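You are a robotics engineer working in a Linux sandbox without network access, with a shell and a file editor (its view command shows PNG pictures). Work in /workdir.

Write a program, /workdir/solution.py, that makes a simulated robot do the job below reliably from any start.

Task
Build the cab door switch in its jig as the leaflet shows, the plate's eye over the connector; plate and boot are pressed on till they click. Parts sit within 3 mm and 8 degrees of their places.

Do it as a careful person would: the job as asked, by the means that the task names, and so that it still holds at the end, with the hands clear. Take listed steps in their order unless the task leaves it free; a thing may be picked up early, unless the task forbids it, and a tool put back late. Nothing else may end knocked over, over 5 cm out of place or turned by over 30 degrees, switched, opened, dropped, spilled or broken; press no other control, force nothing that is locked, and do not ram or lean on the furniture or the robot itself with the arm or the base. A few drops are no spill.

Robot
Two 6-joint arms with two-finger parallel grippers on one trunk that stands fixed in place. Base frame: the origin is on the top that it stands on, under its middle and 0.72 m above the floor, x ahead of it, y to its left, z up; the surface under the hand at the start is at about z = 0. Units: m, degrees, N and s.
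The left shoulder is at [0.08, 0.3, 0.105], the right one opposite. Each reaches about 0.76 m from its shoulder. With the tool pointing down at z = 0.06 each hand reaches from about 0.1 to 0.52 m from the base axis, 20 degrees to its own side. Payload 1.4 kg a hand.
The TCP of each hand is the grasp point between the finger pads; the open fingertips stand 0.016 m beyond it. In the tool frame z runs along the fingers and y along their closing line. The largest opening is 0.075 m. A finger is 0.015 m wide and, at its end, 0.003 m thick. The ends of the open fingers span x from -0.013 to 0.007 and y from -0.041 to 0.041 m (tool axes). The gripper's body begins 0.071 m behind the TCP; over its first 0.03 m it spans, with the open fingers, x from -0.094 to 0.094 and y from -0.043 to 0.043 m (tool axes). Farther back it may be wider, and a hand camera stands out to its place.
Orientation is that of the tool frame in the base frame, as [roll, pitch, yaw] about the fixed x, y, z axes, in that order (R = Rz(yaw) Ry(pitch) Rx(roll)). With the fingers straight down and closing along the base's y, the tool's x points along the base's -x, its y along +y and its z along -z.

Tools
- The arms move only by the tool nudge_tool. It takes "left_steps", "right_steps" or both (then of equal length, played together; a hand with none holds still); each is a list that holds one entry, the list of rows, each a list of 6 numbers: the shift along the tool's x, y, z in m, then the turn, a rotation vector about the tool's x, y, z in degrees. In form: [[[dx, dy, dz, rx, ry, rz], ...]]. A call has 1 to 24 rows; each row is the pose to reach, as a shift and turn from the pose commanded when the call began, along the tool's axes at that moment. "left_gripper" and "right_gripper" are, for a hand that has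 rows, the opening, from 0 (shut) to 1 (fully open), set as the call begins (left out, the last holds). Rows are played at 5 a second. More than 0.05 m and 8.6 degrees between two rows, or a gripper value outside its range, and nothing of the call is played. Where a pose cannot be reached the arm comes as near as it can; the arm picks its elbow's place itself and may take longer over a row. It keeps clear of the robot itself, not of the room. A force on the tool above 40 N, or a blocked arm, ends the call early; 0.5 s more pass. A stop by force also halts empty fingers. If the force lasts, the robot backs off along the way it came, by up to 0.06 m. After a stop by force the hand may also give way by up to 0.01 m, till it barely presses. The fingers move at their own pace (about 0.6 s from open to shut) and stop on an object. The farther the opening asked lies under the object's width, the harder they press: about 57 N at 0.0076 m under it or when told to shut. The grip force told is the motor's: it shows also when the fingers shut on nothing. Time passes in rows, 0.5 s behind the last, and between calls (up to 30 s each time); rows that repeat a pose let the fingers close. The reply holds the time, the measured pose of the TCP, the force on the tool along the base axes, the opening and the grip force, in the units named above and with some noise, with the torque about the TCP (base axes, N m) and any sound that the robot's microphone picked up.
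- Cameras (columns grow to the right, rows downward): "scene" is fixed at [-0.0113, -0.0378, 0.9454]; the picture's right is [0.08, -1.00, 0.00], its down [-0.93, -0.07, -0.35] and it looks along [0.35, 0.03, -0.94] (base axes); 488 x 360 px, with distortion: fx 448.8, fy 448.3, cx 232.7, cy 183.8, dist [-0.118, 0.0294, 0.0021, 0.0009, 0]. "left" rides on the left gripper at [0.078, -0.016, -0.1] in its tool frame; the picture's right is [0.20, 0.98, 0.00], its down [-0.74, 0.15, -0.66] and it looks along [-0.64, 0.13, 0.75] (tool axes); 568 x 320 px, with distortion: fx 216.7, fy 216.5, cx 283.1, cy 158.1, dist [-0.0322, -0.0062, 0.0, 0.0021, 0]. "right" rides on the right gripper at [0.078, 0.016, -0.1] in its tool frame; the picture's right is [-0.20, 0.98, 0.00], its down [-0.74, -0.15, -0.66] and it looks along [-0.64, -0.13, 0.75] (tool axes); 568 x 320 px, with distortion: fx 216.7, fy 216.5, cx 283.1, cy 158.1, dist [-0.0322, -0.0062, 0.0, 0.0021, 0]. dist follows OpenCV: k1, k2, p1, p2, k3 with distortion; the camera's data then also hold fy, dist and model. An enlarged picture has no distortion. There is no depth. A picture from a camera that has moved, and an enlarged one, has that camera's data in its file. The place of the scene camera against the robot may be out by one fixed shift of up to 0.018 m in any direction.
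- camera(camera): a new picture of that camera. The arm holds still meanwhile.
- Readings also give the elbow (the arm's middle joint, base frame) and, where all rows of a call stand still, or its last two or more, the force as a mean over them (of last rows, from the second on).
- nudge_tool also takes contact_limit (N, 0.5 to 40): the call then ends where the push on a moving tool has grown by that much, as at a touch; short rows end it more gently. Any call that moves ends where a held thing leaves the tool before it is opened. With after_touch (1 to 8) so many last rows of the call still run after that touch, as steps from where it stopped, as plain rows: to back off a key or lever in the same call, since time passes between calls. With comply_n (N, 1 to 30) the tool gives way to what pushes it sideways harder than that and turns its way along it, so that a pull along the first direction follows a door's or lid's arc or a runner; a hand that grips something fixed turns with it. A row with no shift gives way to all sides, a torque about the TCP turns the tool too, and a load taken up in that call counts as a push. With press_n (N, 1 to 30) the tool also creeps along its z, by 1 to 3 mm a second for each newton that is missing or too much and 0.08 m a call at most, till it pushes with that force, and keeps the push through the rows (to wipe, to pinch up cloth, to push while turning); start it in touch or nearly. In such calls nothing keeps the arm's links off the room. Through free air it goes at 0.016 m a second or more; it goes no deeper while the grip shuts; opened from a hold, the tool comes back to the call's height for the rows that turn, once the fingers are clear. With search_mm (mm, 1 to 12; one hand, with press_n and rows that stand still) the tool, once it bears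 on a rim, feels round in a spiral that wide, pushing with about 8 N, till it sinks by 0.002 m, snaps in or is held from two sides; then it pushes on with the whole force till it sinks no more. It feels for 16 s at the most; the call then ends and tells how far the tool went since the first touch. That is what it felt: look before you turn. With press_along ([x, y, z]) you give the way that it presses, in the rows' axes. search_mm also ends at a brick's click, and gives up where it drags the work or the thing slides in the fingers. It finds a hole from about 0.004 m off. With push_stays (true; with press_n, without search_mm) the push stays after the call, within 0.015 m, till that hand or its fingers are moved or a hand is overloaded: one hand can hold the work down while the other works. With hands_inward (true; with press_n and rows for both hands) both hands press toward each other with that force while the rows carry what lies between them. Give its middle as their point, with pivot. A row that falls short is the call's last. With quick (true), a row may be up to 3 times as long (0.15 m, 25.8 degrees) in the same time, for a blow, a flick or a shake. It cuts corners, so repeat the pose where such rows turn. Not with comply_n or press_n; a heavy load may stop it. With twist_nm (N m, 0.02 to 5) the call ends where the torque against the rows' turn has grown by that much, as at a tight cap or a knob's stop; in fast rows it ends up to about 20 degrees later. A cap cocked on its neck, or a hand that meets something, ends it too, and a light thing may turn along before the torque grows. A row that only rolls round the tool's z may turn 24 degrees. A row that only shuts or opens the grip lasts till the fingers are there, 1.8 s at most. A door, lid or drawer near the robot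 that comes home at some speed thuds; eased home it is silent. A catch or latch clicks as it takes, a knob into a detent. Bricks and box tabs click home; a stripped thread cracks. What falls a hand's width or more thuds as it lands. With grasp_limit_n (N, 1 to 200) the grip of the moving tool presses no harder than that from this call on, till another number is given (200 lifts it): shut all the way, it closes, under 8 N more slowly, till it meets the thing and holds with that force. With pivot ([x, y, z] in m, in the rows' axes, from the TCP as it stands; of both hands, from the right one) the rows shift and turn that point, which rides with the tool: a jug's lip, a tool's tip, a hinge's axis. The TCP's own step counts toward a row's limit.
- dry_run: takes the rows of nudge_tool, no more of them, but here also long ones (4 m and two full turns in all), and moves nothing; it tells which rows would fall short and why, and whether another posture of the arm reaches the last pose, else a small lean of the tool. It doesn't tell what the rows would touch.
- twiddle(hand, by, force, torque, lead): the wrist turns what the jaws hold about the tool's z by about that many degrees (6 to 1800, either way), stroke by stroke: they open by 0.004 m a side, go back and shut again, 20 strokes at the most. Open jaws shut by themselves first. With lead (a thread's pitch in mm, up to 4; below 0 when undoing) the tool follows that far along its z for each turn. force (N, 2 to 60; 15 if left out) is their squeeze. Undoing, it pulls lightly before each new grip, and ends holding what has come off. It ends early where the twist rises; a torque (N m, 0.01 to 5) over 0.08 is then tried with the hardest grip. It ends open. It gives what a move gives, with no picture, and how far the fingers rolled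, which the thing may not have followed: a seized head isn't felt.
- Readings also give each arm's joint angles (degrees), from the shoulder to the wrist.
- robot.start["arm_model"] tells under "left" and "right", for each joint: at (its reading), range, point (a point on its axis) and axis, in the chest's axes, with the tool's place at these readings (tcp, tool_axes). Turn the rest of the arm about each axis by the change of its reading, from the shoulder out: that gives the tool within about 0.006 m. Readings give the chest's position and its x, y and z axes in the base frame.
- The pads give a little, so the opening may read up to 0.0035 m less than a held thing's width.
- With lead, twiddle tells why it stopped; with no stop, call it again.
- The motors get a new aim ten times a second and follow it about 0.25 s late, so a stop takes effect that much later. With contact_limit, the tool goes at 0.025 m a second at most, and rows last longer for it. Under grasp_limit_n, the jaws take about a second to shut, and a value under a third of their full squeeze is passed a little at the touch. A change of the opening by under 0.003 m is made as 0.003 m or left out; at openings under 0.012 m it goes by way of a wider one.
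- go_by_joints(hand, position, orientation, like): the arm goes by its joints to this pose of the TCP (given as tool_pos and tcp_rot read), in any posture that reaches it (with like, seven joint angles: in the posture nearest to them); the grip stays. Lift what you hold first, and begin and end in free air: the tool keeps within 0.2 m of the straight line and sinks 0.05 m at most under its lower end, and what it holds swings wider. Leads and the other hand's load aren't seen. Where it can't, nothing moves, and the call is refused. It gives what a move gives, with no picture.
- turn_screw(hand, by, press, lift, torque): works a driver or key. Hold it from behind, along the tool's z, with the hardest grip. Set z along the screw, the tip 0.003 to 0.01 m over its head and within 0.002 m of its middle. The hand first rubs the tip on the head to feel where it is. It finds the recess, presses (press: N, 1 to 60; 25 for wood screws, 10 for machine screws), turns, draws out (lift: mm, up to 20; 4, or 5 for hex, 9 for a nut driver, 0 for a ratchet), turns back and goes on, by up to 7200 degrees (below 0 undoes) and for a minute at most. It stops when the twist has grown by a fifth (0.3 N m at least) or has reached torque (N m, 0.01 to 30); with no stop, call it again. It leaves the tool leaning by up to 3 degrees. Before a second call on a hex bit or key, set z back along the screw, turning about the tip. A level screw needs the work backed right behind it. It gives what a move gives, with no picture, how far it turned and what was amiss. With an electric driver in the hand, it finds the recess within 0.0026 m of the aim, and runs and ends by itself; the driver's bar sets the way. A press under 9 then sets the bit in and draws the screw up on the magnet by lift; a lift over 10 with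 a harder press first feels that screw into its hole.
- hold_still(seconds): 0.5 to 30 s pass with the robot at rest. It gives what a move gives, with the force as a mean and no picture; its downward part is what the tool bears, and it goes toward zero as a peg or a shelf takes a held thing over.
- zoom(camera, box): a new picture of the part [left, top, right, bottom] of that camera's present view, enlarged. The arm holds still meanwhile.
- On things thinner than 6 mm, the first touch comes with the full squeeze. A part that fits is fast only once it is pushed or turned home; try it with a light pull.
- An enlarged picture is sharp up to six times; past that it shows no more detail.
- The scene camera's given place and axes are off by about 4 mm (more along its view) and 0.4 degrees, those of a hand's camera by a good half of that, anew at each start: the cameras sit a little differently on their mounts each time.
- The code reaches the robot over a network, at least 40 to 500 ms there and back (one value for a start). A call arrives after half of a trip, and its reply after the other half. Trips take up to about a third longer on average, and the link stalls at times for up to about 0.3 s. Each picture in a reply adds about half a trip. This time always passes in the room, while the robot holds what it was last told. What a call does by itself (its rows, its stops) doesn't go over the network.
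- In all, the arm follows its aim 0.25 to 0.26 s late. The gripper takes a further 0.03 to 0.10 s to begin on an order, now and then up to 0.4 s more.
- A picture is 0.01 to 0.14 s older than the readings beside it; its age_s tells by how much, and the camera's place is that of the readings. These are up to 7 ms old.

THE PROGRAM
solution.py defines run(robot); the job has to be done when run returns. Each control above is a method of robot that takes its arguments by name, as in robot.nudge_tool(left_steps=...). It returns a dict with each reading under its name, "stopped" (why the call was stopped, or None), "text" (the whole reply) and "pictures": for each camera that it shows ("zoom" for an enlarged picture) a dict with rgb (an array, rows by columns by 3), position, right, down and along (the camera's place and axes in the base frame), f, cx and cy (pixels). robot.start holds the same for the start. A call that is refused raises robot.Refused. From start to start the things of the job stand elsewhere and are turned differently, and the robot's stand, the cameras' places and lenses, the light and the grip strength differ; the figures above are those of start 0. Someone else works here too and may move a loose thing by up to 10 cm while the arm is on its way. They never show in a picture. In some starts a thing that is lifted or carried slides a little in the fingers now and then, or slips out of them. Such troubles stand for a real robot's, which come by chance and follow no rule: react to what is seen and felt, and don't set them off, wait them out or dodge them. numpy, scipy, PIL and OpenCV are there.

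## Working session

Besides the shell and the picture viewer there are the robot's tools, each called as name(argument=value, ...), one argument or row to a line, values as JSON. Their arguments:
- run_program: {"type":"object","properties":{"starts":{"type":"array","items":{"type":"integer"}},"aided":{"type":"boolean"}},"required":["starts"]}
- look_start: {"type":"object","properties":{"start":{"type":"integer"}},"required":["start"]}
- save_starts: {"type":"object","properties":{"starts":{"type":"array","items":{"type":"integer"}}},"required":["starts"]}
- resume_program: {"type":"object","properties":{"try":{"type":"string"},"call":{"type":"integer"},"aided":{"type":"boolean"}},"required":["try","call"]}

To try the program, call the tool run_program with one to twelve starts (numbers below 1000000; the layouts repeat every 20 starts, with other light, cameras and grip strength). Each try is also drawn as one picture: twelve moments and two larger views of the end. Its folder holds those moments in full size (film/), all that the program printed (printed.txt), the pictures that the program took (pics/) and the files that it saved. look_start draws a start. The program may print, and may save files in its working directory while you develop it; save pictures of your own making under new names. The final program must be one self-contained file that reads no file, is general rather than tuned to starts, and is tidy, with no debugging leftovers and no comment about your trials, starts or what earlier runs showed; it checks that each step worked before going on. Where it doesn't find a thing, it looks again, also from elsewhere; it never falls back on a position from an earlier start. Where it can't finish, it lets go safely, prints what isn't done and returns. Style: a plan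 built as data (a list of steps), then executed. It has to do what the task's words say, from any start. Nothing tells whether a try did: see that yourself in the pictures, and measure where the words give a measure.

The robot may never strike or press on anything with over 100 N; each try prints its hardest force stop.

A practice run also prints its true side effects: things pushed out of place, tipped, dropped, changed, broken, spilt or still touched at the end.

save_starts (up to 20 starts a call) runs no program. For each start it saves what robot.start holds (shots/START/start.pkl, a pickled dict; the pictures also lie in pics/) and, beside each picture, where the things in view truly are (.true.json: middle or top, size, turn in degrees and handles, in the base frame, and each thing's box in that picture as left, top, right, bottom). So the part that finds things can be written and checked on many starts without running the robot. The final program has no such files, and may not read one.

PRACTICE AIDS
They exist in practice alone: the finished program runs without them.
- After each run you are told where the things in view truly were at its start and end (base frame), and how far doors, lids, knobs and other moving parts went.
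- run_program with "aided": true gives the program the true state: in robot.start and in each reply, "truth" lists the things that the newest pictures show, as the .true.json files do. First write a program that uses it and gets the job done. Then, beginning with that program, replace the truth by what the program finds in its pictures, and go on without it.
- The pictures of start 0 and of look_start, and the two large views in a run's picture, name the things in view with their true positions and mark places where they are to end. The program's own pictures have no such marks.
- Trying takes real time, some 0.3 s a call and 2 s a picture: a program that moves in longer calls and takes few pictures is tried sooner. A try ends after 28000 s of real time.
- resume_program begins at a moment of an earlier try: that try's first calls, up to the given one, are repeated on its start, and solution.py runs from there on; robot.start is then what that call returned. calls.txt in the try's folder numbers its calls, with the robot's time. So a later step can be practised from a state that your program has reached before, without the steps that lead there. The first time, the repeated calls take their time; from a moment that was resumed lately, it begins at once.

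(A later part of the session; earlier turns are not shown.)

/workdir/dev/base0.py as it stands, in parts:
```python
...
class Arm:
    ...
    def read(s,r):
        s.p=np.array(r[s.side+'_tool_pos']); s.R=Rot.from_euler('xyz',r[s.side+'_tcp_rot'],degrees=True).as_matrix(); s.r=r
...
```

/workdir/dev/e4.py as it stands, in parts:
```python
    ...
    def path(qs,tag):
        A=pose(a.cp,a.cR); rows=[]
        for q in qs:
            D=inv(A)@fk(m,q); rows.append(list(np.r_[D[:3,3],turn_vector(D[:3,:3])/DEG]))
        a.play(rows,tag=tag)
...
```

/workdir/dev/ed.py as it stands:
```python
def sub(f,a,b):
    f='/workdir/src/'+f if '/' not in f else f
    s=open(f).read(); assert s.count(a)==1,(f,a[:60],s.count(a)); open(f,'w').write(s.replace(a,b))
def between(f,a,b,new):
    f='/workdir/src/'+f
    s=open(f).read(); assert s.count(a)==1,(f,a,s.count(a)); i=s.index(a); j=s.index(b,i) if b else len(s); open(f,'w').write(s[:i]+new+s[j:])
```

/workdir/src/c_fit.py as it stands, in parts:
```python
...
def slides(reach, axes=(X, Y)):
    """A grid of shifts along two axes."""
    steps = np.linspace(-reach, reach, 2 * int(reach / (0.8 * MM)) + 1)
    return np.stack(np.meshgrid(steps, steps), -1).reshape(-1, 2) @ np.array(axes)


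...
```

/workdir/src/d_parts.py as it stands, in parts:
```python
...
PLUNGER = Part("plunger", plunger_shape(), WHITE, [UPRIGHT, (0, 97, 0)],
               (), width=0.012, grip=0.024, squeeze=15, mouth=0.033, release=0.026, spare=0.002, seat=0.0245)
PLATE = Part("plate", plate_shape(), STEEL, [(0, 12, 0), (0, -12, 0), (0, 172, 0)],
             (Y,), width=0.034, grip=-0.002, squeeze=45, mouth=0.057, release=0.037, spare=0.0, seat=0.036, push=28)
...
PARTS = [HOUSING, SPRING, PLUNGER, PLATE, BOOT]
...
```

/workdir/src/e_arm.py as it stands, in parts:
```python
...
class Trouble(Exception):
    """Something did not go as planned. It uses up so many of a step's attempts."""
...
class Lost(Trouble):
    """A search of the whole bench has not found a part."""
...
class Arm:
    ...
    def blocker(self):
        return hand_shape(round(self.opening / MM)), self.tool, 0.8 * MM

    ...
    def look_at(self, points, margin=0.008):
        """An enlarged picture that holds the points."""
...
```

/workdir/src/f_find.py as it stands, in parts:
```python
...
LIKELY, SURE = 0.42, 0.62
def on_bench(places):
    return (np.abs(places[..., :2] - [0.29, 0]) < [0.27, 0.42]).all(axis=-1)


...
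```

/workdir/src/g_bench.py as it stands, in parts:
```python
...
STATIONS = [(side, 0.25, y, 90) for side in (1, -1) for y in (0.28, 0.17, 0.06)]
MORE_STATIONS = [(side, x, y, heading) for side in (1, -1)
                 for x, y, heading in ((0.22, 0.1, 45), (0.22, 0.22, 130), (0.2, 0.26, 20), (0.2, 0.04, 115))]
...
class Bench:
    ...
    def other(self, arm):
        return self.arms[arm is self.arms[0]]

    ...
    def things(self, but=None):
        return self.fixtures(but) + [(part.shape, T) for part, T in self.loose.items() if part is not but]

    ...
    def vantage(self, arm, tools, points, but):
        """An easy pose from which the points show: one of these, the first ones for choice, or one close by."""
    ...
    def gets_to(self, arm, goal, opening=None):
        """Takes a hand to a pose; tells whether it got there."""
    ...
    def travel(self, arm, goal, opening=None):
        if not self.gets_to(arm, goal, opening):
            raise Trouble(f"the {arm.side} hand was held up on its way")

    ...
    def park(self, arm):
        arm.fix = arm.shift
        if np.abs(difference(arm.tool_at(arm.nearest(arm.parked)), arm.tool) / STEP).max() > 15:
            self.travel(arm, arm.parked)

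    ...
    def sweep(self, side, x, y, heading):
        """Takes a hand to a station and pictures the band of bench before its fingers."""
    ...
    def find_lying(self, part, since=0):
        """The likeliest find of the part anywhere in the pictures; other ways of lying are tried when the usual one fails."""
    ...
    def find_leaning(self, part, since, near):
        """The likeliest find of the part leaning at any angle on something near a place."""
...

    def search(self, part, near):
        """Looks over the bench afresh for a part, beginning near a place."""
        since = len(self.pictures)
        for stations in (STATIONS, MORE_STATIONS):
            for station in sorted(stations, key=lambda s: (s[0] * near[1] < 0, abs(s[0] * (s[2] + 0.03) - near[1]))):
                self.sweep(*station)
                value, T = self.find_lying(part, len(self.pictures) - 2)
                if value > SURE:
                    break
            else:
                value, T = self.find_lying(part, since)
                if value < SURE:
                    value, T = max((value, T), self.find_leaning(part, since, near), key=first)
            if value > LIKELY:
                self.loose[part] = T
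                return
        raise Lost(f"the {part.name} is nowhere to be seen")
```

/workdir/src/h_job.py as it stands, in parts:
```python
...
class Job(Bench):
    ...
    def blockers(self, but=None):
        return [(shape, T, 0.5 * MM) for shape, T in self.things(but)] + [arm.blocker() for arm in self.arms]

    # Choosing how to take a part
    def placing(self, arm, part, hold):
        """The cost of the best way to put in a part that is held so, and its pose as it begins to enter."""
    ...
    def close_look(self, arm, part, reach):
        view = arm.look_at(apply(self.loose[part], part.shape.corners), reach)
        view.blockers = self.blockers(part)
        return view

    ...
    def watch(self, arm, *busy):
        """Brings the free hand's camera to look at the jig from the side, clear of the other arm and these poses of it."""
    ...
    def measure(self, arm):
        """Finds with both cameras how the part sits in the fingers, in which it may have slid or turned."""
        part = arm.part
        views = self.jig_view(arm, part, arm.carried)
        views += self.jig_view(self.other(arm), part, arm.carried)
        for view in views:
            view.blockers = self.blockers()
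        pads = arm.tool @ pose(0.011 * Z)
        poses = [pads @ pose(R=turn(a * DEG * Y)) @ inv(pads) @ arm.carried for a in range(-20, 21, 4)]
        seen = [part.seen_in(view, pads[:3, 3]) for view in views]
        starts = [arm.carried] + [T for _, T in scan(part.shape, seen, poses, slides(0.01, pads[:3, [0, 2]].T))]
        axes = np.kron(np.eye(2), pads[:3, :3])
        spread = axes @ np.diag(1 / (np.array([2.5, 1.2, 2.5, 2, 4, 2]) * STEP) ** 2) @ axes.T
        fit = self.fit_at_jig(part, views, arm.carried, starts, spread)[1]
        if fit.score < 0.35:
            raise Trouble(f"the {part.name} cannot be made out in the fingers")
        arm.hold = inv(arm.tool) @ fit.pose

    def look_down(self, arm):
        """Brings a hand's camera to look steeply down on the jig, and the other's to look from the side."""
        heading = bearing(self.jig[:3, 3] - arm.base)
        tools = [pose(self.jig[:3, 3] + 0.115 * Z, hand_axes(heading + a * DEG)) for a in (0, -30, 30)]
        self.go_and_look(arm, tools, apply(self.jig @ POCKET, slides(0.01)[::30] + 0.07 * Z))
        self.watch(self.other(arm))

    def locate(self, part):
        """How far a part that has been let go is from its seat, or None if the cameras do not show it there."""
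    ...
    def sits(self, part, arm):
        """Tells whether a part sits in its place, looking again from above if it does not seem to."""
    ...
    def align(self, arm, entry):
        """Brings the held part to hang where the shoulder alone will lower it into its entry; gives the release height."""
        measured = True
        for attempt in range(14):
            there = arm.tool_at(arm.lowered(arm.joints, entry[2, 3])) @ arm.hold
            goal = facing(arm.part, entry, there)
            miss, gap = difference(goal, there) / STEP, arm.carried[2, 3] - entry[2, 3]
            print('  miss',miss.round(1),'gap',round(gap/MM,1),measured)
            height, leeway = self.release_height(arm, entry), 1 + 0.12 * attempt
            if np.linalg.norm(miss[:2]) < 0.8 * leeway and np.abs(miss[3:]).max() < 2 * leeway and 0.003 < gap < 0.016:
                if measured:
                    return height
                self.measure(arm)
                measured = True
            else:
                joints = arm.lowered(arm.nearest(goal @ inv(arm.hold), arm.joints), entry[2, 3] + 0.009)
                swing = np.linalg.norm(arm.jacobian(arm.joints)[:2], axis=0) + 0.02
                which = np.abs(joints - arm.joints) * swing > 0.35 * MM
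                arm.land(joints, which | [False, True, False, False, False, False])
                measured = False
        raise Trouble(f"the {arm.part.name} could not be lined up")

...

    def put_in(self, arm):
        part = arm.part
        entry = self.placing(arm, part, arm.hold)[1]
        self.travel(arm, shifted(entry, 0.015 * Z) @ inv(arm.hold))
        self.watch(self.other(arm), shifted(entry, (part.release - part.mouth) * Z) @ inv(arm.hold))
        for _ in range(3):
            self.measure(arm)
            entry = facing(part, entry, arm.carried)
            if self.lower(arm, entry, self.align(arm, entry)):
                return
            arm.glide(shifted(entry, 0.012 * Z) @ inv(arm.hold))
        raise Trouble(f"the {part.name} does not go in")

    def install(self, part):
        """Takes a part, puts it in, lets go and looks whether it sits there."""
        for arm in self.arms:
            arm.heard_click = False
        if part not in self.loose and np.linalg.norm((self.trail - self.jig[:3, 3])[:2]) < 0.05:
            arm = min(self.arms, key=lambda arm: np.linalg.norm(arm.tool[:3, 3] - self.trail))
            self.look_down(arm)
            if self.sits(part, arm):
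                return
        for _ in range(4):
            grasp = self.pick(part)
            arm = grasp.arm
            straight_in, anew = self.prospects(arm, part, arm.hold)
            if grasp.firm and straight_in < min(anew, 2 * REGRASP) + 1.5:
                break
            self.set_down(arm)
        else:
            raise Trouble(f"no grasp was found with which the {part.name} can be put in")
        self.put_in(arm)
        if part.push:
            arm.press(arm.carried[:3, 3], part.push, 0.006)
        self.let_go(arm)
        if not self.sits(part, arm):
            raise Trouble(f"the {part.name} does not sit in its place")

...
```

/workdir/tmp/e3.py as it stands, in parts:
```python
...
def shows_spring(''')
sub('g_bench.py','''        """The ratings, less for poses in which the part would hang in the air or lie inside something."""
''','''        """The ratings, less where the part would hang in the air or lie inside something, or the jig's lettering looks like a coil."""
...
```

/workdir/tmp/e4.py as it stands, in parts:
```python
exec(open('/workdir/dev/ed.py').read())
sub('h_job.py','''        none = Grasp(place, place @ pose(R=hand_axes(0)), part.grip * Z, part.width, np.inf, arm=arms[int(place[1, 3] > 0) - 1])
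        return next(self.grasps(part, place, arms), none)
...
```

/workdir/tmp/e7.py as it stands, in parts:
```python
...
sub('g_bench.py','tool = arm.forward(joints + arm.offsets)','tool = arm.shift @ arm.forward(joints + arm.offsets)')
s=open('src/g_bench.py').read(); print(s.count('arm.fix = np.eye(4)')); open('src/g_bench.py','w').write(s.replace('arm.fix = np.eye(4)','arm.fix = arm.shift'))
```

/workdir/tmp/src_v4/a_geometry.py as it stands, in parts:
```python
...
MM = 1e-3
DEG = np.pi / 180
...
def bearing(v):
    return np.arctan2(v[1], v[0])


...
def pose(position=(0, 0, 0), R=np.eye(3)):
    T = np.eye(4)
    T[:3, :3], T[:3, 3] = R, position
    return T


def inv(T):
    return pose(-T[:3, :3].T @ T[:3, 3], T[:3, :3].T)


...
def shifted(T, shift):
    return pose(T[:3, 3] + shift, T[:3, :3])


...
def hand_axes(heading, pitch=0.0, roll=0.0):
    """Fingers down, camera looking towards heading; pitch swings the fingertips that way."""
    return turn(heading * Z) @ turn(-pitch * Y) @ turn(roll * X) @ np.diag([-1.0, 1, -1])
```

```bash
cd /workdir; cat src/f_find.py src/d_parts.py; cat dev/inject.py dev/drop_a.py dev/rec.py dev/ed.py
```

```text
# ---------------------------------------------------------------- finding things in pictures

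CELL = 0.05
LIKELY, SURE = 0.42, 0.62


def on_bench(places):
    return (np.abs(places[..., :2] - [0.29, 0]) < [0.27, 0.42]).all(axis=-1)


def patches(view, look, shortest, longest):
    """The poses of the oblong patches of a colour, each facing both ways."""
    pixels = np.mgrid[:view.size[1]:3, :view.size[0]:3][::-1].transpose(1, 2, 0)
    places = view.on_level(pixels.reshape(-1, 2), 0.015)
    mask = look.holds(view.colours(pixels)) & view.open_to(places).reshape(pixels.shape[:2])
    labels = cv2.connectedComponents(mask.astype(np.uint8))[1].ravel()
    found = []
    for label in np.flatnonzero(np.bincount(labels)[1:] > 35) + 1:
        corners = cv2.boxPoints(cv2.minAreaRect((places[labels == label, :2] / MM).astype(np.float32))) * MM
        short, long = sorted((corners[1] - corners[0], corners[2] - corners[1]), key=np.linalg.norm)
        middle = np.r_[corners.mean(axis=0), 0]
        if shortest < np.linalg.norm(long) < longest and np.linalg.norm(short) > 0.018 and on_bench(middle):
            found += [pose(middle, turn(bearing(way * long) * Z)) for way in (1, -1)]
    return found


def fit_fixture(shape, view, guess, reach):
    """A large thing's pose in a view whose camera may be off by some centimetres and degrees."""
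    spread = np.array([10, 10, 10, 4, 4, 10]) * STEP
    starts = scan(shape, [view], [guess @ pose(R=turn(a * DEG * Z)) for a in range(-9, 10, 3)], slides(reach))
    fits = [fit_shape(shape, [view], T, spread, (6, 4, 3, 2, 1.2, 0.7)) for _, T in starts]
    return max(fits + [Fit(guess)], key=lambda fit: fit.score * min(fit.seen, 200))


def find_fixture(shape, views, look, shortest, longest):
    """The pose of a large thing that stands level on the bench, or None."""
    fits = [fit_fixture(shape, view, T, 0.03) for view in views for T in patches(view, look, shortest, longest)]
    best = max(fits + [Fit(np.eye(4))], key=lambda fit: fit.score * min(fit.seen, 300))
    if best.score > 0.55 and best.seen > 120:
        return pose(best.pose[:3, 3] * [1, 1, 0], turn(bearing(best.pose[:3, 0]) * Z))
    return None


def find_leaflets(views, jig):
    """The leaflets that stand behind the work, found by where they cut off the blue mat."""
    grid = np.stack(np.meshgrid(np.arange(0.25, 0.6, 0.002), np.arange(-0.44, 0.6, 0.01), 0.0), -1).reshape(-1, 3)
    grid = grid[JIG.gap_to(apply(inv(jig), grid)) > 0.025]
    feet, seen = np.zeros((0, 3)), np.zeros((0, 3))
    for view in views:
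        places = grid[view.open_to(grid - 0.004 * X) & view.open_to(grid + 0.02 * X)]
        if len(places):
            tones = view.colours(view.project(places[:, None] + np.outer([-4, 4, 9, 14, 20], X) * MM))
            blue = tones[:, :, 1] < -0.3
            feet = np.vstack([feet, places[blue[:, 0] & ~blue[:, 1:].any(axis=1) & (tones[:, 1:, 0].max(axis=1) > 4.7)]])
            seen = np.vstack([seen, np.c_[places[:, :2], blue[:, 0]]])
    leaflets = []
    while len(feet):
        lines = [(x, slope) for x in np.arange(0.25, 0.6, 0.004) for slope in np.arange(-0.2, 0.21, 0.04)]
        near = [feet[np.abs(feet[:, 0] - x - slope * feet[:, 1]) < 0.008] for x, slope in lines]
        foot = max(near, key=lambda points: len(np.unique(points[:, 1])) + len(points) / 100)
        ys = np.unique(foot[:, 1])
        ys = max(np.split(ys, np.flatnonzero(np.diff(ys) > 0.045) + 1), key=len)
        if len(ys) < 9:
            break
        foot = foot[(foot[:, 1] >= ys[0]) & (foot[:, 1] <= ys[-1])]
        slope, x = np.polyfit(foot[:, 1], foot[:, 0], 1)
        y = (ys[0] + ys[-1]) / 2
        mat_behind = seen[(np.abs(seen[:, 0] - x - slope * seen[:, 1] - 0.05) < 0.03) & (np.abs(seen[:, 1] - y) < 0.4 * np.ptp(ys)), 2]
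        print('  leaflet',round(x+slope*y,3),round(y,3),round(np.ptp(ys),2),len(mat_behind),round(mat_behind.mean(),2))
        real = mat_behind.sum() <= 0.15 * len(mat_behind)
        if real:
            leaflets.append((leaflet_shape(np.ptp(ys) / MM + 40), pose([x + slope * y, y, 0], turn(-slope * Z))))
        feet = feet[(np.abs(feet[:, 1] - y) > np.ptp(ys) / 2 + 0.005) | (not real) & (np.abs(feet[:, 0] - x - slope * feet[:, 1]) > 0.012)]
    return leaflets


def edge_on(part, view, T):
    """Whether the part at this pose would show as a mere line."""
    return part is PLATE and abs(unit(view.eye - T[:3, 3]) @ T[:3, 2]) < 0.2


def rating(part, view, fit):
    """How well a fit shows the part: by its edges, its colour and how much of it is in sight."""
    inner = apply(fit.pose, part.shape.inner)
    colours = view.colours(view.project(inner[view.open_to(inner)]))
    if len(colours) < 10 or edge_on(part, view, fit.pose):
        return 0.0
    colour = part.look.holds(colours).mean() / part.look.share
    value = fit.score * np.minimum([0.4 + 0.9 * fit.marks, len(colours) / len(inner) + 0.25, colour ** 2], 1).prod()
    if part.look is BROWN:
        around = apply(fit.pose, part.shape.middle) * [1, 1, 0] + slides(0.045)[::7]
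        around = around[view.open_to(around)]
        brown = around[view.colours(view.project(around))[:, 1] > 0.8 * np.median(colours[:, 1])]
        back = inv(fit.pose)
        value *= (1 + part.shape.hides(apply(back, view.eye), apply(back, brown), 1.5 * MM).sum()) / (1 + len(brown))
    if part.look is WIRE:
        value = min(value * np.interp(coil_contrast(view, fit.pose), [0, 0.35], [0.75, 1.4]), 1)
    return value


def coil_contrast(view, spring):
    """How much more fine detail shows within the outline of a spring at this pose than just outside it."""
    wiry, inner = view.filled(spring[:3, 3]).tone[:, :, 1:], apply(spring, SPRING.shape.inner)
    _, _, pixels, normals = view.edges_of(SPRING.shape, spring, anywhere=True)
    sides = [pick_pixels(wiry, pixels + way * 0.0025 * view.scale(spring[:3, 3]) * normals)[:, 0] for way in (1, -1)]
    return np.percentile(pick_pixels(wiry, view.project(inner[view.open_to(inner)]))[:, 0], 25) - np.median(np.minimum(*sides))


def shows_spring(view, housing):
    """Whether the coil shows down the bore of the housing at this pose, and nowhere over its top."""
    def wiry(points):
        points = apply(housing, points)
        points = points[view.inside(view.project(points))]
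        return WIRE.holds(view.colours(view.project(points))).mean() if len(points) > 40 else np.nan
    grid, eye = slides(0.013), apply(inv(housing), view.eye)
    radii = np.linalg.norm(grid, axis=1)
    coil, top = grid[radii < 0.0065] + 0.03 * Z, grid[np.abs(radii - 0.0115) < 0.001] + 0.0358 * Z
    mouth = coil + (eye - coil) * 0.0058 / (eye[2] - 0.03)
    print('    spring',wiry(coil[np.linalg.norm(mouth[:, :2], axis=1) < 0.008]),wiry(top))
    return wiry(coil[np.linalg.norm(mouth[:, :2], axis=1) < 0.008]) > 0.35 and wiry(top) < 0.12


def refit(part, view, guess, reach, turns=(0,)):
    """The rating and the fit of the part near a guessed pose."""
    seen, middle = part.seen_in(view, guess[:3, 3]), pose(apply(guess, part.shape.middle))
    poses = [middle @ pose(R=turn(a * DEG * Z)) @ inv(middle) @ guess for a in turns]
    tilt = 10 if part is PLATE else 4
    fits = [fit_shape(part.shape, [seen], T, np.array([5, 5, 5, tilt, tilt, 8]) * STEP, (3, 2, 1.2, 0.7, 0.5))
            for _, T in scan(part.shape, [seen], poses, slides(reach), 2)]
    return max([(rating(part, view, fit), fit) for fit in fits] + [(0.0, Fit(guess))], key=first)


def busy_cells(part, view):
    """The middles of the squares of bench in which the view shows corners or curves near the part's colour."""
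    pixels = np.argwhere(view.corners[4:-4:2, 4:-4:2] > part.look.contrast)[:20000, ::-1] * 2 + 4
    if len(pixels) == 0:
        return []
    places = view.on_level(pixels[part.look.holds(view.colours(pixels))], 0.012)
    places = places[view.open_to(places) & on_bench(places)]
    cells, counts = np.unique(np.round(places[:, :2] / CELL), axis=0, return_counts=True)
    return np.c_[cells * CELL, 0 * counts][counts >= 5]


def detect(part, view, rests, cells):
    """The (rating, pose) pairs of whatever in these squares may be the part, lying in one of these ways."""
    shifts, found = slides(0.6 * CELL), []
    for rest in rests:
        poses, hits = part.resting([rest]), []
        for cell in cells:
            tried = [shifted(T, cell) for T in poses if not edge_on(part, view, shifted(T, cell))]
            hits += scan(part.shape, [part.seen_in(view, cell)], tried, shifts, 4)
        for _, T in distinct(part, hits, 4):
            value, fit = refit(part, view, T, 0.002)
            found.append((value, fit.pose))
    return found


def alike(part, A, B, distance=0.012, degrees=25):
    """Whether two poses show the part lying the same way at the same place."""
    ways = angle(A[:3, 2], B[:3, 2]) if part.round else np.linalg.norm(difference(A, B)[3:])
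    ways = min(ways, np.pi - ways) if part is SPRING else ways
    return ways < degrees * DEG and np.linalg.norm((apply(A, part.shape.middle) - apply(B, part.shape.middle))[:2]) < distance


def distinct(part, rated, count):
    """The best of the (rating, pose, ...) items whose poses differ from one another."""
    kept = []
    for item in sorted(rated, key=lambda item: -item[0]):
        if len(kept) < count and not any(alike(part, item[1], other[1]) for other in kept):
            kept.append(item)
    return kept


def cross_check(part, views, rated):
    """Rates the likeliest poses anew by all the views that show their places."""
    poses = [T for value, T in distinct(part, rated, 7) if value > 0.3]
    totals, weights = np.zeros(len(poses)), np.full(len(poses), 0.15)
    for view in views:
        for k, T in enumerate(poses):
            share = view.open_to(apply(T, part.shape.inner)).mean()
            if share > 0.7 and not edge_on(part, view, T):
                totals[k] += share * refit(part, view, T, 0.012, (-4, 0, 4))[0]
                weights[k] += share
    return list(zip(totals / weights, poses))


@dataclass
class Belief:
    """A pose and its covariance, sharpened look by look while the hand moves about."""
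    pose: np.ndarray
    covariance: np.ndarray
    camera: np.ndarray

    def add(self, fit, view):
        shift, swing = np.linalg.norm(difference(view.camera, self.camera).reshape(2, 3), axis=1)
        drift = np.repeat([0.5 * MM + 0.01 * shift + 3 * MM * swing, 0.2 * DEG + 0.02 * swing], 3)
        before = self.covariance + np.diag(drift ** 2)
        ray = np.r_[unit(fit.pose[:3, 3] - view.eye), 0, 0, 0]
        noise = np.linalg.inv(fit.information + np.eye(6)) + np.diag((0.3 * STEP) ** 2) + np.outer(ray, ray) * (3 * MM) ** 2
        gain = before @ np.linalg.inv(before + noise)
        self.pose = moved(self.pose, gain @ difference(fit.pose, self.pose))
        self.covariance, self.camera = before - gain @ before, view.camera


# ---------------------------------------------------------------- the jig, the parts and the hand

def jig_shape():
    """Origin under the middle of the base, x towards the pocket's narrow end."""
    s = Shape(2.5)
    s.block((-60, 60), (-36.15, 36.15), (0, 9.8))
    for x, y in itertools.product((-51.35, 51.35), (-27.2, 27.2)):
        s.lathe([(4, 9.8), (4, 13.3)], x, y)
    outer, mouth = rectangle((-28.85, 34.05), (-24, 24)), rectangle((-20.95, 26.15), (-16, 16))
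    for outline, z in ((outer, 9.8), (outer, 25), (mouth, 25), (rectangle((-19.45, 24.65), (-14.5, 14.5)), 23.3)):
        s.loop(outline, z)
    for k in range(4):
        s.line((*outer[k], 9.8), (*outer[k], 25))
        s.solid([(*corner, z) for corner in (outer[k], outer[k - 1], mouth[k], mouth[k - 1]) for z in (9.8, 25)])
    for k in (-1, 1):
        s.line((24.65, k * 9.7, 22.7), (10.1, k * 9.7, 22.7), (10.1, k * 14.5, 22.7))
    return s


def lettering_shape():
    """The strip of the jig's base that bears its name."""
    s = Shape()
    s.block((-28, 28), (-34, -27), (9, 11), edges=False)
    return s


def housing_shape():
    """Origin under the bore, x towards the connector."""
    s = Shape()
    s.block((-13.85, 13.85), (-13.85, 13.85), (0, 35.8))
    s.block((13.85, 29.7), (-8.9, 8.9), (0.2, 18.3))
    s.ring(9.55, 35.8)
    s.ring(8.3, 34.4)
    s.line(*[(29.7, y, z) for y, z in ((-7.3, 1.8), (7.3, 1.8), (7.3, 16.7), (-7.3, 16.7), (-7.3, 1.8))])
    return s


def spring_shape():
    s = Shape(1.0)
    s.lathe([(6.8, 0.5), (6.8, 24.6)])
    return s


def plunger_shape():
    s = Shape(1.0)
    s.lathe([(4.2, 0), (4.2, 6.5)])
    s.lathe([(8.1, 6.5), (8.1, 10.1)])
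    s.lathe([(6, 10.1), (6, 28.3), (5.6, 29.6), (4.7, 30.6), (3.4, 31)])
    return s


def plate_shape():
    """Origin on the underside in the middle of the collar, x towards the eye."""
    s = Shape(1.3)
    for radius, z, x in ((3.1, 0, 42.3), (3.1, 2, 42.3), (6.55, 0, 0), (6.55, 7.1, 0)):
        s.ring(radius, z, x)
    s.marks = len(s.edges)
    nose = [(42.3 + 11.15 * np.cos(a), 11.15 * np.sin(a)) for a in np.linspace(-78, 78, 9) * DEG]
    body = [nose[-1], (14, 16.65), (-17.1, 16.65), (-17.1, -16.65), (14, -16.65), nose[0]]
    s.solid([(x, y, z) for x, y in body + nose for z in (0, 2)])
    for z in (0, 2):
        s.line(*[(x, y, z) for x, y in body])
        s.ring(11.15, z, 42.3, arc=(-78, 78))
    s.lathe([(9, 2), (9, 5.5), (7.6, 7.1)])
    for k in (-1, 1):
        s.line(*[(x, k * 17.05, z) for x, z in ((-9, 0), (-9, -9.4), (9, -9.4), (9, 0))])
        s.block((-9, 9), (k * 15.5, k * 17.05), (-9.4, 0), edges=False)
    return s


def boot_shape():
    s = Shape(1.0)
    s.lathe([(12.9, 0), (12.9, 8), (12.2, 11.2), (10, 14.8)])
    s.lathe([(10, 14.8), (10.5, 15.8), (7.4, 21.6), (6, 22)])
    return s


def board_shape():
    """The black kit board, which parts may lean or stand on."""
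    s = Shape(2.5)
    s.block((-55, 55), (-30, 30), (0, 10))
    s.block((-47, 7), (-9, 9), (10, 22))
    s.lathe([(4, 10), (4, 20)], 36, -14)
    return s


def leaflet_shape(length):
    """A leaning sheet with its foot along the y axis."""
    s = Shape()
    s.solid([(x, y, z) for y in (-length / 2, length / 2) for x, z in ((0, -20), (0, 0), (130, 265), (190, -20))])
    return s


def trunk_shape():
    """The camera post, the arms' feet and the bounds of the work to either side, in the base frame."""
    s = Shape()
    s.block((-300, 900), (-900, -435), (0, 900), edges=False)
    s.block((-300, 900), (480, 900), (0, 900), edges=False)
    s.post([(58, 0), (58, 35), (42, 70)])
    s.solid([(x + dx, y, z) for x, z in ((5, 70), (-230, 600)) for dx, y in rectangle((-28, 28), (-24, 24))])
    for y in (-300, 300):
        s.block((20, 100), (y - 95, y + 95), (0, 6), edges=False)
        s.post([(45, 0), (45, 120)], 70, y)
    return s


@lru_cache(maxsize=None)
def hand_shape(opening):
    """The hand in the tool frame, with the fingers this many mm apart."""
    s = Shape()
    for k in (-1, 1):
        def at(*corners):
            return [(x, k * (opening / 2 + 0.2 + y), z) for x, y, z in corners]
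        s.line(*at((5.6, 2.75, 15), (5.95, 7.3, -11.5), (5.8, 23.5, -50)))
        s.line(*at((5.6, 0.2, 15.7), (5.6, 2.2, 15.7)))
        knee = [(5.8, 0, -11.5), (5.8, 7.2, -11.5), (-41, 1.5, -11.5), (-41, 6, -11.5)]
        s.solid(at(*knee, (5.5, 0, 15.7), (5.5, 2.5, 15.7), (-5, 0, 15.7), (-5, 2.5, 15.7)))
        s.solid(at(*knee, *[(x, y, z) for x in (5.7, -95) for y in (3, 23.4) for z in (-53, -71)]))
    s.block((-95, 18), (-45, 45), (-101, -62), edges=False)
    s.block((-95, -10), (-32, 32), (-200, -101), edges=False)
    return s


@lru_cache(maxsize=None)
def hand_points(opening):
    """Points all over the hand, the camera and the wrist, in the tool frame."""
    fingers = [(x, k * (opening / 2 + y), z)
               for z, far, thick in ((16, -5, 3), (11, -12, 4), (6, -18, 5), (0, -26, 6), (-11, -41, 8), (-30, -65, 15), (-53, -95, 24))
               for x in np.linspace(6, far, 4) for y in (0, thick) for k in (-1, 1)]
    body = itertools.product((-95, -55, -20, 18), (-45, 0, 45), (-65, -101))
    camera = [(x, y, z) for x, z in ((95, -86), (111, -104), (80, -132), (62, -114)) for y in (-37, 37)]
    wrist = itertools.product((-95, -10), (-32, 32), (-150, -200))
    return np.array([*fingers, *body, *camera, *wrist]) * MM


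@dataclass
class Look:
    """The range of View.colours on a thing, how much of it shows them, and the least contrast of its corners."""
    low: tuple
    high: tuple
    share: float = 1.0
    contrast: float = 0.0

    def holds(self, colours):
        return np.all((colours >= self.low) & (colours <= self.high), axis=-1)


@dataclass(eq=False)
class Part:
    """Lengths are in m, heights in the part's own frame unless said otherwise."""
    name: str
    shape: Shape
    look: Look
    rests: list       # rotation vectors (degrees) to the ways it lies, the usual way first
    sides: tuple      # the directions in which the pads may close on it; none for a round part
    width: float      # between the pads
    grip: float       # height of the point that the pads take
    squeeze: float    # N
    mouth: float      # its height over the housing's bottom where it begins to enter
    release: float    # ... where it is let go
    spare: float      # how much higher than that it may be let go
    seat: float       # its height when it is home
    push: float = 0   # N with which it is pressed down before it is let go

    @property
    def round(self):
        return not self.sides

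    @property
    def leanings(self):
        """Rotation vectors (degrees) to the ways it may lean on something."""
        if self.round:
            return [tilt * Y for tilt in range(15, 181, 15)]
        return [turn(a * Z) @ (tilt * Y) for tilt in range(15, 106, 15)
                for a in np.linspace(0, 2 * np.pi, round(24 * np.sin(tilt * DEG)), endpoint=False)]

    def seen_in(self, view, point):
        return view.filled(point) if self.look is WIRE else view

    def resting(self, rests):
        """All the poses in which it may lie in these ways on the bench, with its middle over the origin."""
        poses = []
        for rest in rests:
            R = turn(np.array(rest) * DEG)
            corners = (self.shape.corners - self.shape.middle) @ R.T
            count = 1 if self.round and abs(R[2, 2]) > 0.99 else int(np.abs(corners[:, :2]).max() / (0.75 * MM))
            for yaw in np.arange(count) * 2 * np.pi / count:
                poses.append(pose(-corners[:, 2].min() * Z, turn(yaw * Z) @ R) @ pose(-self.shape.middle))
        return poses


BROWN = Look((3.5, 0.38, -0.14, 0), (5.3, 1.4, 0.1, 1), 0.65, 0.004)
WIRE = Look((3.6, -0.9, -0.1, 0.016), (6, 0.4, 0.14, 1), 0.9, 0.003)
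WHITE = Look((4.6, -0.2, -0.05, 0), (6, 0.38, 0.12, 0.045), 0.75, 0.0005)
STEEL = Look((4.2, -0.3, -0.06, 0), (6, 0.48, 0.14, 1), 0.55, 0.02)
BLACK = Look((0, -0.25, -0.08, 0), (4.5, 0.28, 0.08, 1), 0.7, 0.005)
SLATE = Look((3.3, -0.3, -0.07, 0), (4.8, 0.33, 0.07, 1))
GREEN = Look((0, -0.5, 0.13, 0), (6, 0.25, 1, 1))

UPRIGHT = (0, 0, 0)
HOUSING = Part("housing", housing_shape(), BROWN, [UPRIGHT, (90, 0, 0), (-90, 0, 0), (0, -90, 0), (180, 0, 0)],
               (X, Y), width=0.028, grip=0.028, squeeze=35, mouth=0.013, release=0.0, spare=0.0, seat=0.0, push=4)
SPRING = Part("spring", spring_shape(), WIRE, [UPRIGHT, (0, 90, 0)],
              (), width=0.0136, grip=0.021, squeeze=15, mouth=0.036, release=0.022, spare=0.008, seat=0.006)
PLUNGER = Part("plunger", plunger_shape(), WHITE, [UPRIGHT, (0, 97, 0)],
               (), width=0.012, grip=0.024, squeeze=15, mouth=0.033, release=0.026, spare=0.002, seat=0.0245)
PLATE = Part("plate", plate_shape(), STEEL, [(0, 12, 0), (0, -12, 0), (0, 172, 0)],
             (Y,), width=0.034, grip=-0.002, squeeze=45, mouth=0.057, release=0.037, spare=0.0, seat=0.036, push=28)
BOOT = Part("boot", boot_shape(), BLACK, [UPRIGHT, (0, 104, 0)],
            (), width=0.026, grip=0.009, squeeze=5, mouth=0.057, release=0.041, spare=0.003, seat=0.038)
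PARTS = [HOUSING, SPRING, PLUNGER, PLATE, BOOT]
JIG, LETTERING, BOARD, TRUNK = jig_shape(), lettering_shape(), board_shape(), trunk_shape()
POCKET = pose([-0.0054, 0, 0.012])

# development only: lets parts go on the way to the jig
_rng=[None]; _dropped=set(); _armed={}
_play0=Arm.play
def _play(self,aims,opening=None,**options):
    if _armed.get('arm') is self and self.part is not None and len(aims)>3:
        k=int(_armed['share']*(len(aims)-4)); _armed.clear()
        if k: _play0(self,aims[:k],opening,**options)
        _play0(self,aims[k:k+3],self.span+0.012)
        print('  INJECTED drop of',self.part.name,(self.carried[:3,3]/MM).round())
        _play0(self,[self.aim],0.0)
        self.lose_hold()
    return _play0(self,aims,opening,**options)
Arm.play=_play
_put_in0=Job.put_in
def _put_in(self,arm):
    if _rng[0] is None: _rng[0]=np.random.default_rng(int(arm.lens['rgb'].sum())%100003)
    if arm.part.name not in _dropped and _rng[0].random()<DROP_CHANCE.get(arm.part.name,0):
        _armed.update(arm=arm,share=_rng[0].uniform(*DROP_SHARE))
    _dropped.add(arm.part.name)
    return _put_in0(self,arm)
Job.put_in=_put_in
DROP_CHANCE=dict(housing=0.6,spring=0.6,plunger=0.7,plate=0.6,boot=0.8); DROP_SHARE=(0.0,0.8)


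import pickle as _pickle, traceback as _tb, time as _time
class _Rec:
    def __init__(s,robot):
        s._r=robot; s.Refused=robot.Refused; s.log=[]; s.old=[]
        if 'RESUME' in globals():
            s.old=_pickle.load(open('/workdir/runs/%s/log.pkl'%RESUME[0],'rb'))[:RESUME[1]+1]
            s.start=s._old()
        else:
            s.start=robot.start; s._add('start',{},robot.start)
    def _old(s):
        e=s.old[len(s.log)]; s.log.append(e); r=dict(e['r'])
        r['pictures']={c:{**p,'rgb':cv2.imdecode(np.frombuffer(p['png'],np.uint8),1)} for c,p in r['pictures'].items()}
        if len(s.log)==len(s.old): print('--- live from',len(s.log),r['clock'],s._r.start['clock'])
        return r
    def _add(s,name,kw,r):
        o={k:v for k,v in r.items() if k!='pictures'}
        o['pictures']={c:{**{k:v for k,v in p.items() if k!='rgb'},'png':cv2.imencode('.png',np.ascontiguousarray(p['rgb']))[1].tobytes()} for c,p in r.get('pictures',{}).items()}
        s.log.append(dict(tag=name,kw=kw,r=o))
    def __getattr__(s,name):
        def call(**kw):
            if len(s.log)<len(s.old): return s._old()
            r=getattr(s._r,name)(**kw); s._add(name,kw,r); return r
        return call
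_inner_run=run
def run(robot):
    r=_Rec(robot); t=_time.process_time()
    import io,contextlib
    buf=io.StringIO()
    try:
        with contextlib.redirect_stdout(buf): _inner_run(r)
    except Exception: print(_tb.format_exc()[-700:])
    finally:
        open('debug.txt','w').write(buf.getvalue()); ls=['','']+buf.getvalue().split('\n'); print('troubles',sum(l.startswith('  the ') or l.startswith('  no ') for l in ls),ls[-2][:60])
        _pickle.dump(r.log,open('log.pkl','wb')); print('calls',len(r.log),'pics',sum(len(e['r']['pictures']) for e in r.log),'cpu',round(_time.process_time()-t))
def sub(f,a,b):
    f='/workdir/src/'+f if '/' not in f else f
    s=open(f).read(); assert s.count(a)==1,(f,a[:60],s.count(a)); open(f,'w').write(s.replace(a,b))
def between(f,a,b,new):
    f='/workdir/src/'+f
    s=open(f).read(); assert s.count(a)==1,(f,a,s.count(a)); i=s.index(a); j=s.index(b,i) if b else len(s); open(f,'w').write(s[:i]+new+s[j:])
```

```bash
cd /workdir; cp -r src tmp/src_v5; cat > tmp/e1.py <<'EOF'
import sys; sys.path.insert(0,'dev')
from ed import *
sub('h_job.py','''        return [(shape, T, 0.5 * MM) for shape, T in self.things(but)] + [arm.blocker() for arm in self.arms]
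''','''        held = [(arm.part.shape, arm.carried) for arm in self.arms if arm.part not in (None, but)]
        return [(shape, T, 0.5 * MM) for shape, T in self.things(but) + held] + [arm.blocker() for arm in self.arms]
''')
sub('h_job.py','''            view.blockers = self.blockers()
''','''            view.blockers = self.blockers(part)
''')
sub('h_job.py','''        """Brings a hand's camera to look steeply down on the jig, and the other's to look from the side."""''',
'''        """Brings a hand's camera to look steeply down on the jig, and the other's, if it is free, to look from the side."""''')
sub('h_job.py','''+ 0.07 * Z))
        self.watch(self.other(arm))
''','''+ 0.07 * Z))
        if self.other(arm).part is None:
            self.watch(self.other(arm))
''')
between('h_job.py','    def put_in(self, arm):','            self.measure(arm)\n            entry = facing','''    def hover(self, arm, entry):
        """Holds the part over its entry, with the other hand's camera watching."""
        self.travel(arm, shifted(entry, 0.015 * Z) @ inv(arm.hold))
        self.watch(self.other(arm), shifted(entry, (arm.part.release - arm.part.mouth) * Z) @ inv(arm.hold))

    def put_in(self, arm):
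        """Lowers the held part into its place; the plate only once the loose plunger is seen to be still under it."""
        part = arm.part
        entry = self.placing(arm, part, arm.hold)[1]
        self.hover(arm, entry)
        for _ in range(3):
            if part is PLATE and self.locate(PLUNGER) is None:
                if not self.sits(PLUNGER, self.other(arm)):
                    raise Trouble("the plunger has left its place")
                self.hover(arm, entry)
''')
sub('h_job.py','''        """Takes a part, puts it in, lets go and looks whether it sits there."""
''','''        """Takes a part, puts it in, lets go and looks whether it sits there."""
        for earlier in PARTS[:PARTS.index(part)]:
            if earlier not in self.built:
                self.install(earlier)
''')
between('g_bench.py','    def search(self, part, near):','        raise Lost','''    def look_round(self, part, near):
        """Pictures the bench round a place from two sides."""
        arm, near = self.arms[int(near[1] > 0)], near * [1, 1, 0]
        area = near + slides(0.05)[::97] + 0.01 * Z
        self.park(self.other(arm))
        for swing in (55, -35):
            R = hand_axes(bearing(near - arm.base) - arm.sign * swing * DEG)
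            if self.gets_to(arm, self.vantage(arm, [pose(near + 0.04 * R[:, 0] + 0.125 * Z, R)], area, part), 0.075):
                self.pictures.append((arm, arm.joints, arm.look_at(area, 0.025).picture))

    def comb(self, part, near, stations, since):
        """Sweeps from one station after another, the nearest first, and gives the likeliest find."""
        for station in sorted(stations, key=lambda s: (s[0] * near[1] < 0, abs(s[0] * (s[2] + 0.03) - near[1]))):
            self.sweep(*station)
            best = self.find_lying(part, len(self.pictures) - 2)
            if best[0] > SURE:
                return best
        best = self.find_lying(part, since)
        return best if best[0] > SURE else max(best, self.find_leaning(part, since, near), key=first)

    def search(self, part, near):
        """Looks afresh for a part: round a place, and then over the whole bench."""
        since = len(self.pictures)
        self.look_round(part, near)
        value, T = self.find_lying(part, since)
        for stations, enough in ((STATIONS, SURE), (MORE_STATIONS, LIKELY)):
            if value <= enough:
                value, T = self.comb(part, near, stations, since)
        if value <= LIKELY:
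            raise Lost(f"the {part.name} is nowhere to be seen")
        self.loose[part] = T
@@''')
s=open('src/g_bench.py').read(); s=s[:s.index('@@')]; open('src/g_bench.py','w').write(s)
EOF
python3 tmp/e1.py; grep -n "def slides" -A8 src/*.py; tail -40 src/g_bench.py; cat dev/show.sh dev/brief.sh
```

```text
src/c_fit.py:203:def slides(reach, axes=(X, Y)):
src/c_fit.py-204-    """A grid of shifts along two axes."""
src/c_fit.py-205-    steps = np.linspace(-reach, reach, 2 * int(reach / (0.8 * MM)) + 1)
src/c_fit.py-206-    return np.stack(np.meshgrid(steps, steps), -1).reshape(-1, 2) @ np.array(axes)
src/c_fit.py-207-
src/c_fit.py-208-
src/c_fit.py-209-def scan(shape, views, poses, shifts, keep=3):
src/c_fit.py-210-    """Slides the shape's outline over the views from each pose; gives the best (score, pose) pairs."""
src/c_fit.py-211-    found, moves = [], {}
                    bare[k] = pick_pixels(view.corners[:, :, None], view.project(area)).max() < 0.002
        return spots[bare]

    def find_parts(self):
        for part in PARTS:
            value, T = self.find_lying(part)
            if value > LIKELY:
                self.loose[part] = T

    def look_round(self, part, near):
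        """Pictures the bench round a place from two sides."""
        arm, near = self.arms[int(near[1] > 0)], near * [1, 1, 0]
        area = near + slides(0.05)[::97] + 0.01 * Z
        self.park(self.other(arm))
        for swing in (55, -35):
            R = hand_axes(bearing(near - arm.base) - arm.sign * swing * DEG)
            if self.gets_to(arm, self.vantage(arm, [pose(near + 0.04 * R[:, 0] + 0.125 * Z, R)], area, part), 0.075):
                self.pictures.append((arm, arm.joints, arm.look_at(area, 0.025).picture))

    def comb(self, part, near, stations, since):
        """Sweeps from one station after another, the nearest first, and gives the likeliest find."""
        for station in sorted(stations, key=lambda s: (s[0] * near[1] < 0, abs(s[0] * (s[2] + 0.03) - near[1]))):
            self.sweep(*station)
            best = self.find_lying(part, len(self.pictures) - 2)
            if best[0] > SURE:
                return best
        best = self.find_lying(part, since)
        return best if best[0] > SURE else max(best, self.find_leaning(part, since, near), key=first)

    def search(self, part, near):
        """Looks afresh for a part: round a place, and then over the whole bench."""
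        since = len(self.pictures)
        self.look_round(part, near)
        value, T = self.find_lying(part, since)
        for stations, enough in ((STATIONS, SURE), (MORE_STATIONS, LIKELY)):
            if value <= enough:
                value, T = self.comb(part, near, stations, since)
        if value <= LIKELY:
            raise Lost(f"the {part.name} is nowhere to be seen")
        self.loose[part] = T
#!/bin/bash
f=/workdir/runs/$1/debug.txt; [ -f $f ] || f=/workdir/runs/$1/printed.txt
sed 's/np.float64//g' $f | cut -c1-${2:-170} | grep -v '    track\|at grasp\|    jig\|  miss\|    press\|^right_\|^left_\|^right joints\|^left joints\|    spring'
#!/bin/bash
bash /workdir/dev/show.sh $1 ${2:-130} | grep -v '  fit\|examine\|lowered\|dipped\|candidates\|  opening\|watch\|touch'
```

```bash
cd /workdir; cat > tmp/e2.py <<'EOF'
import sys; sys.path.insert(0,'dev')
from ed import *
sub('g_bench.py','''        self.look_round(part, near)
''','''        if on_bench(near):
            self.look_round(part, near)
''')
EOF
python3 tmp/e2.py; cat > dev/drop_b.py <<'EOF'
DROP_CHANCE=dict(housing=0.4,spring=0.5,plunger=0.6,plate=0.7,boot=0.7); DROP_SHARE=(0.3,1.0)
EOF
bash dev/mk.sh dev/drop_b.py dev/inject.py; python3 dev/names.py 2>&1 | tail
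```

```text
2234 solution.py
undefined RESUME in __init__
unused globals []
unused methods {'__getattr__'}
unknown attrs set()
```

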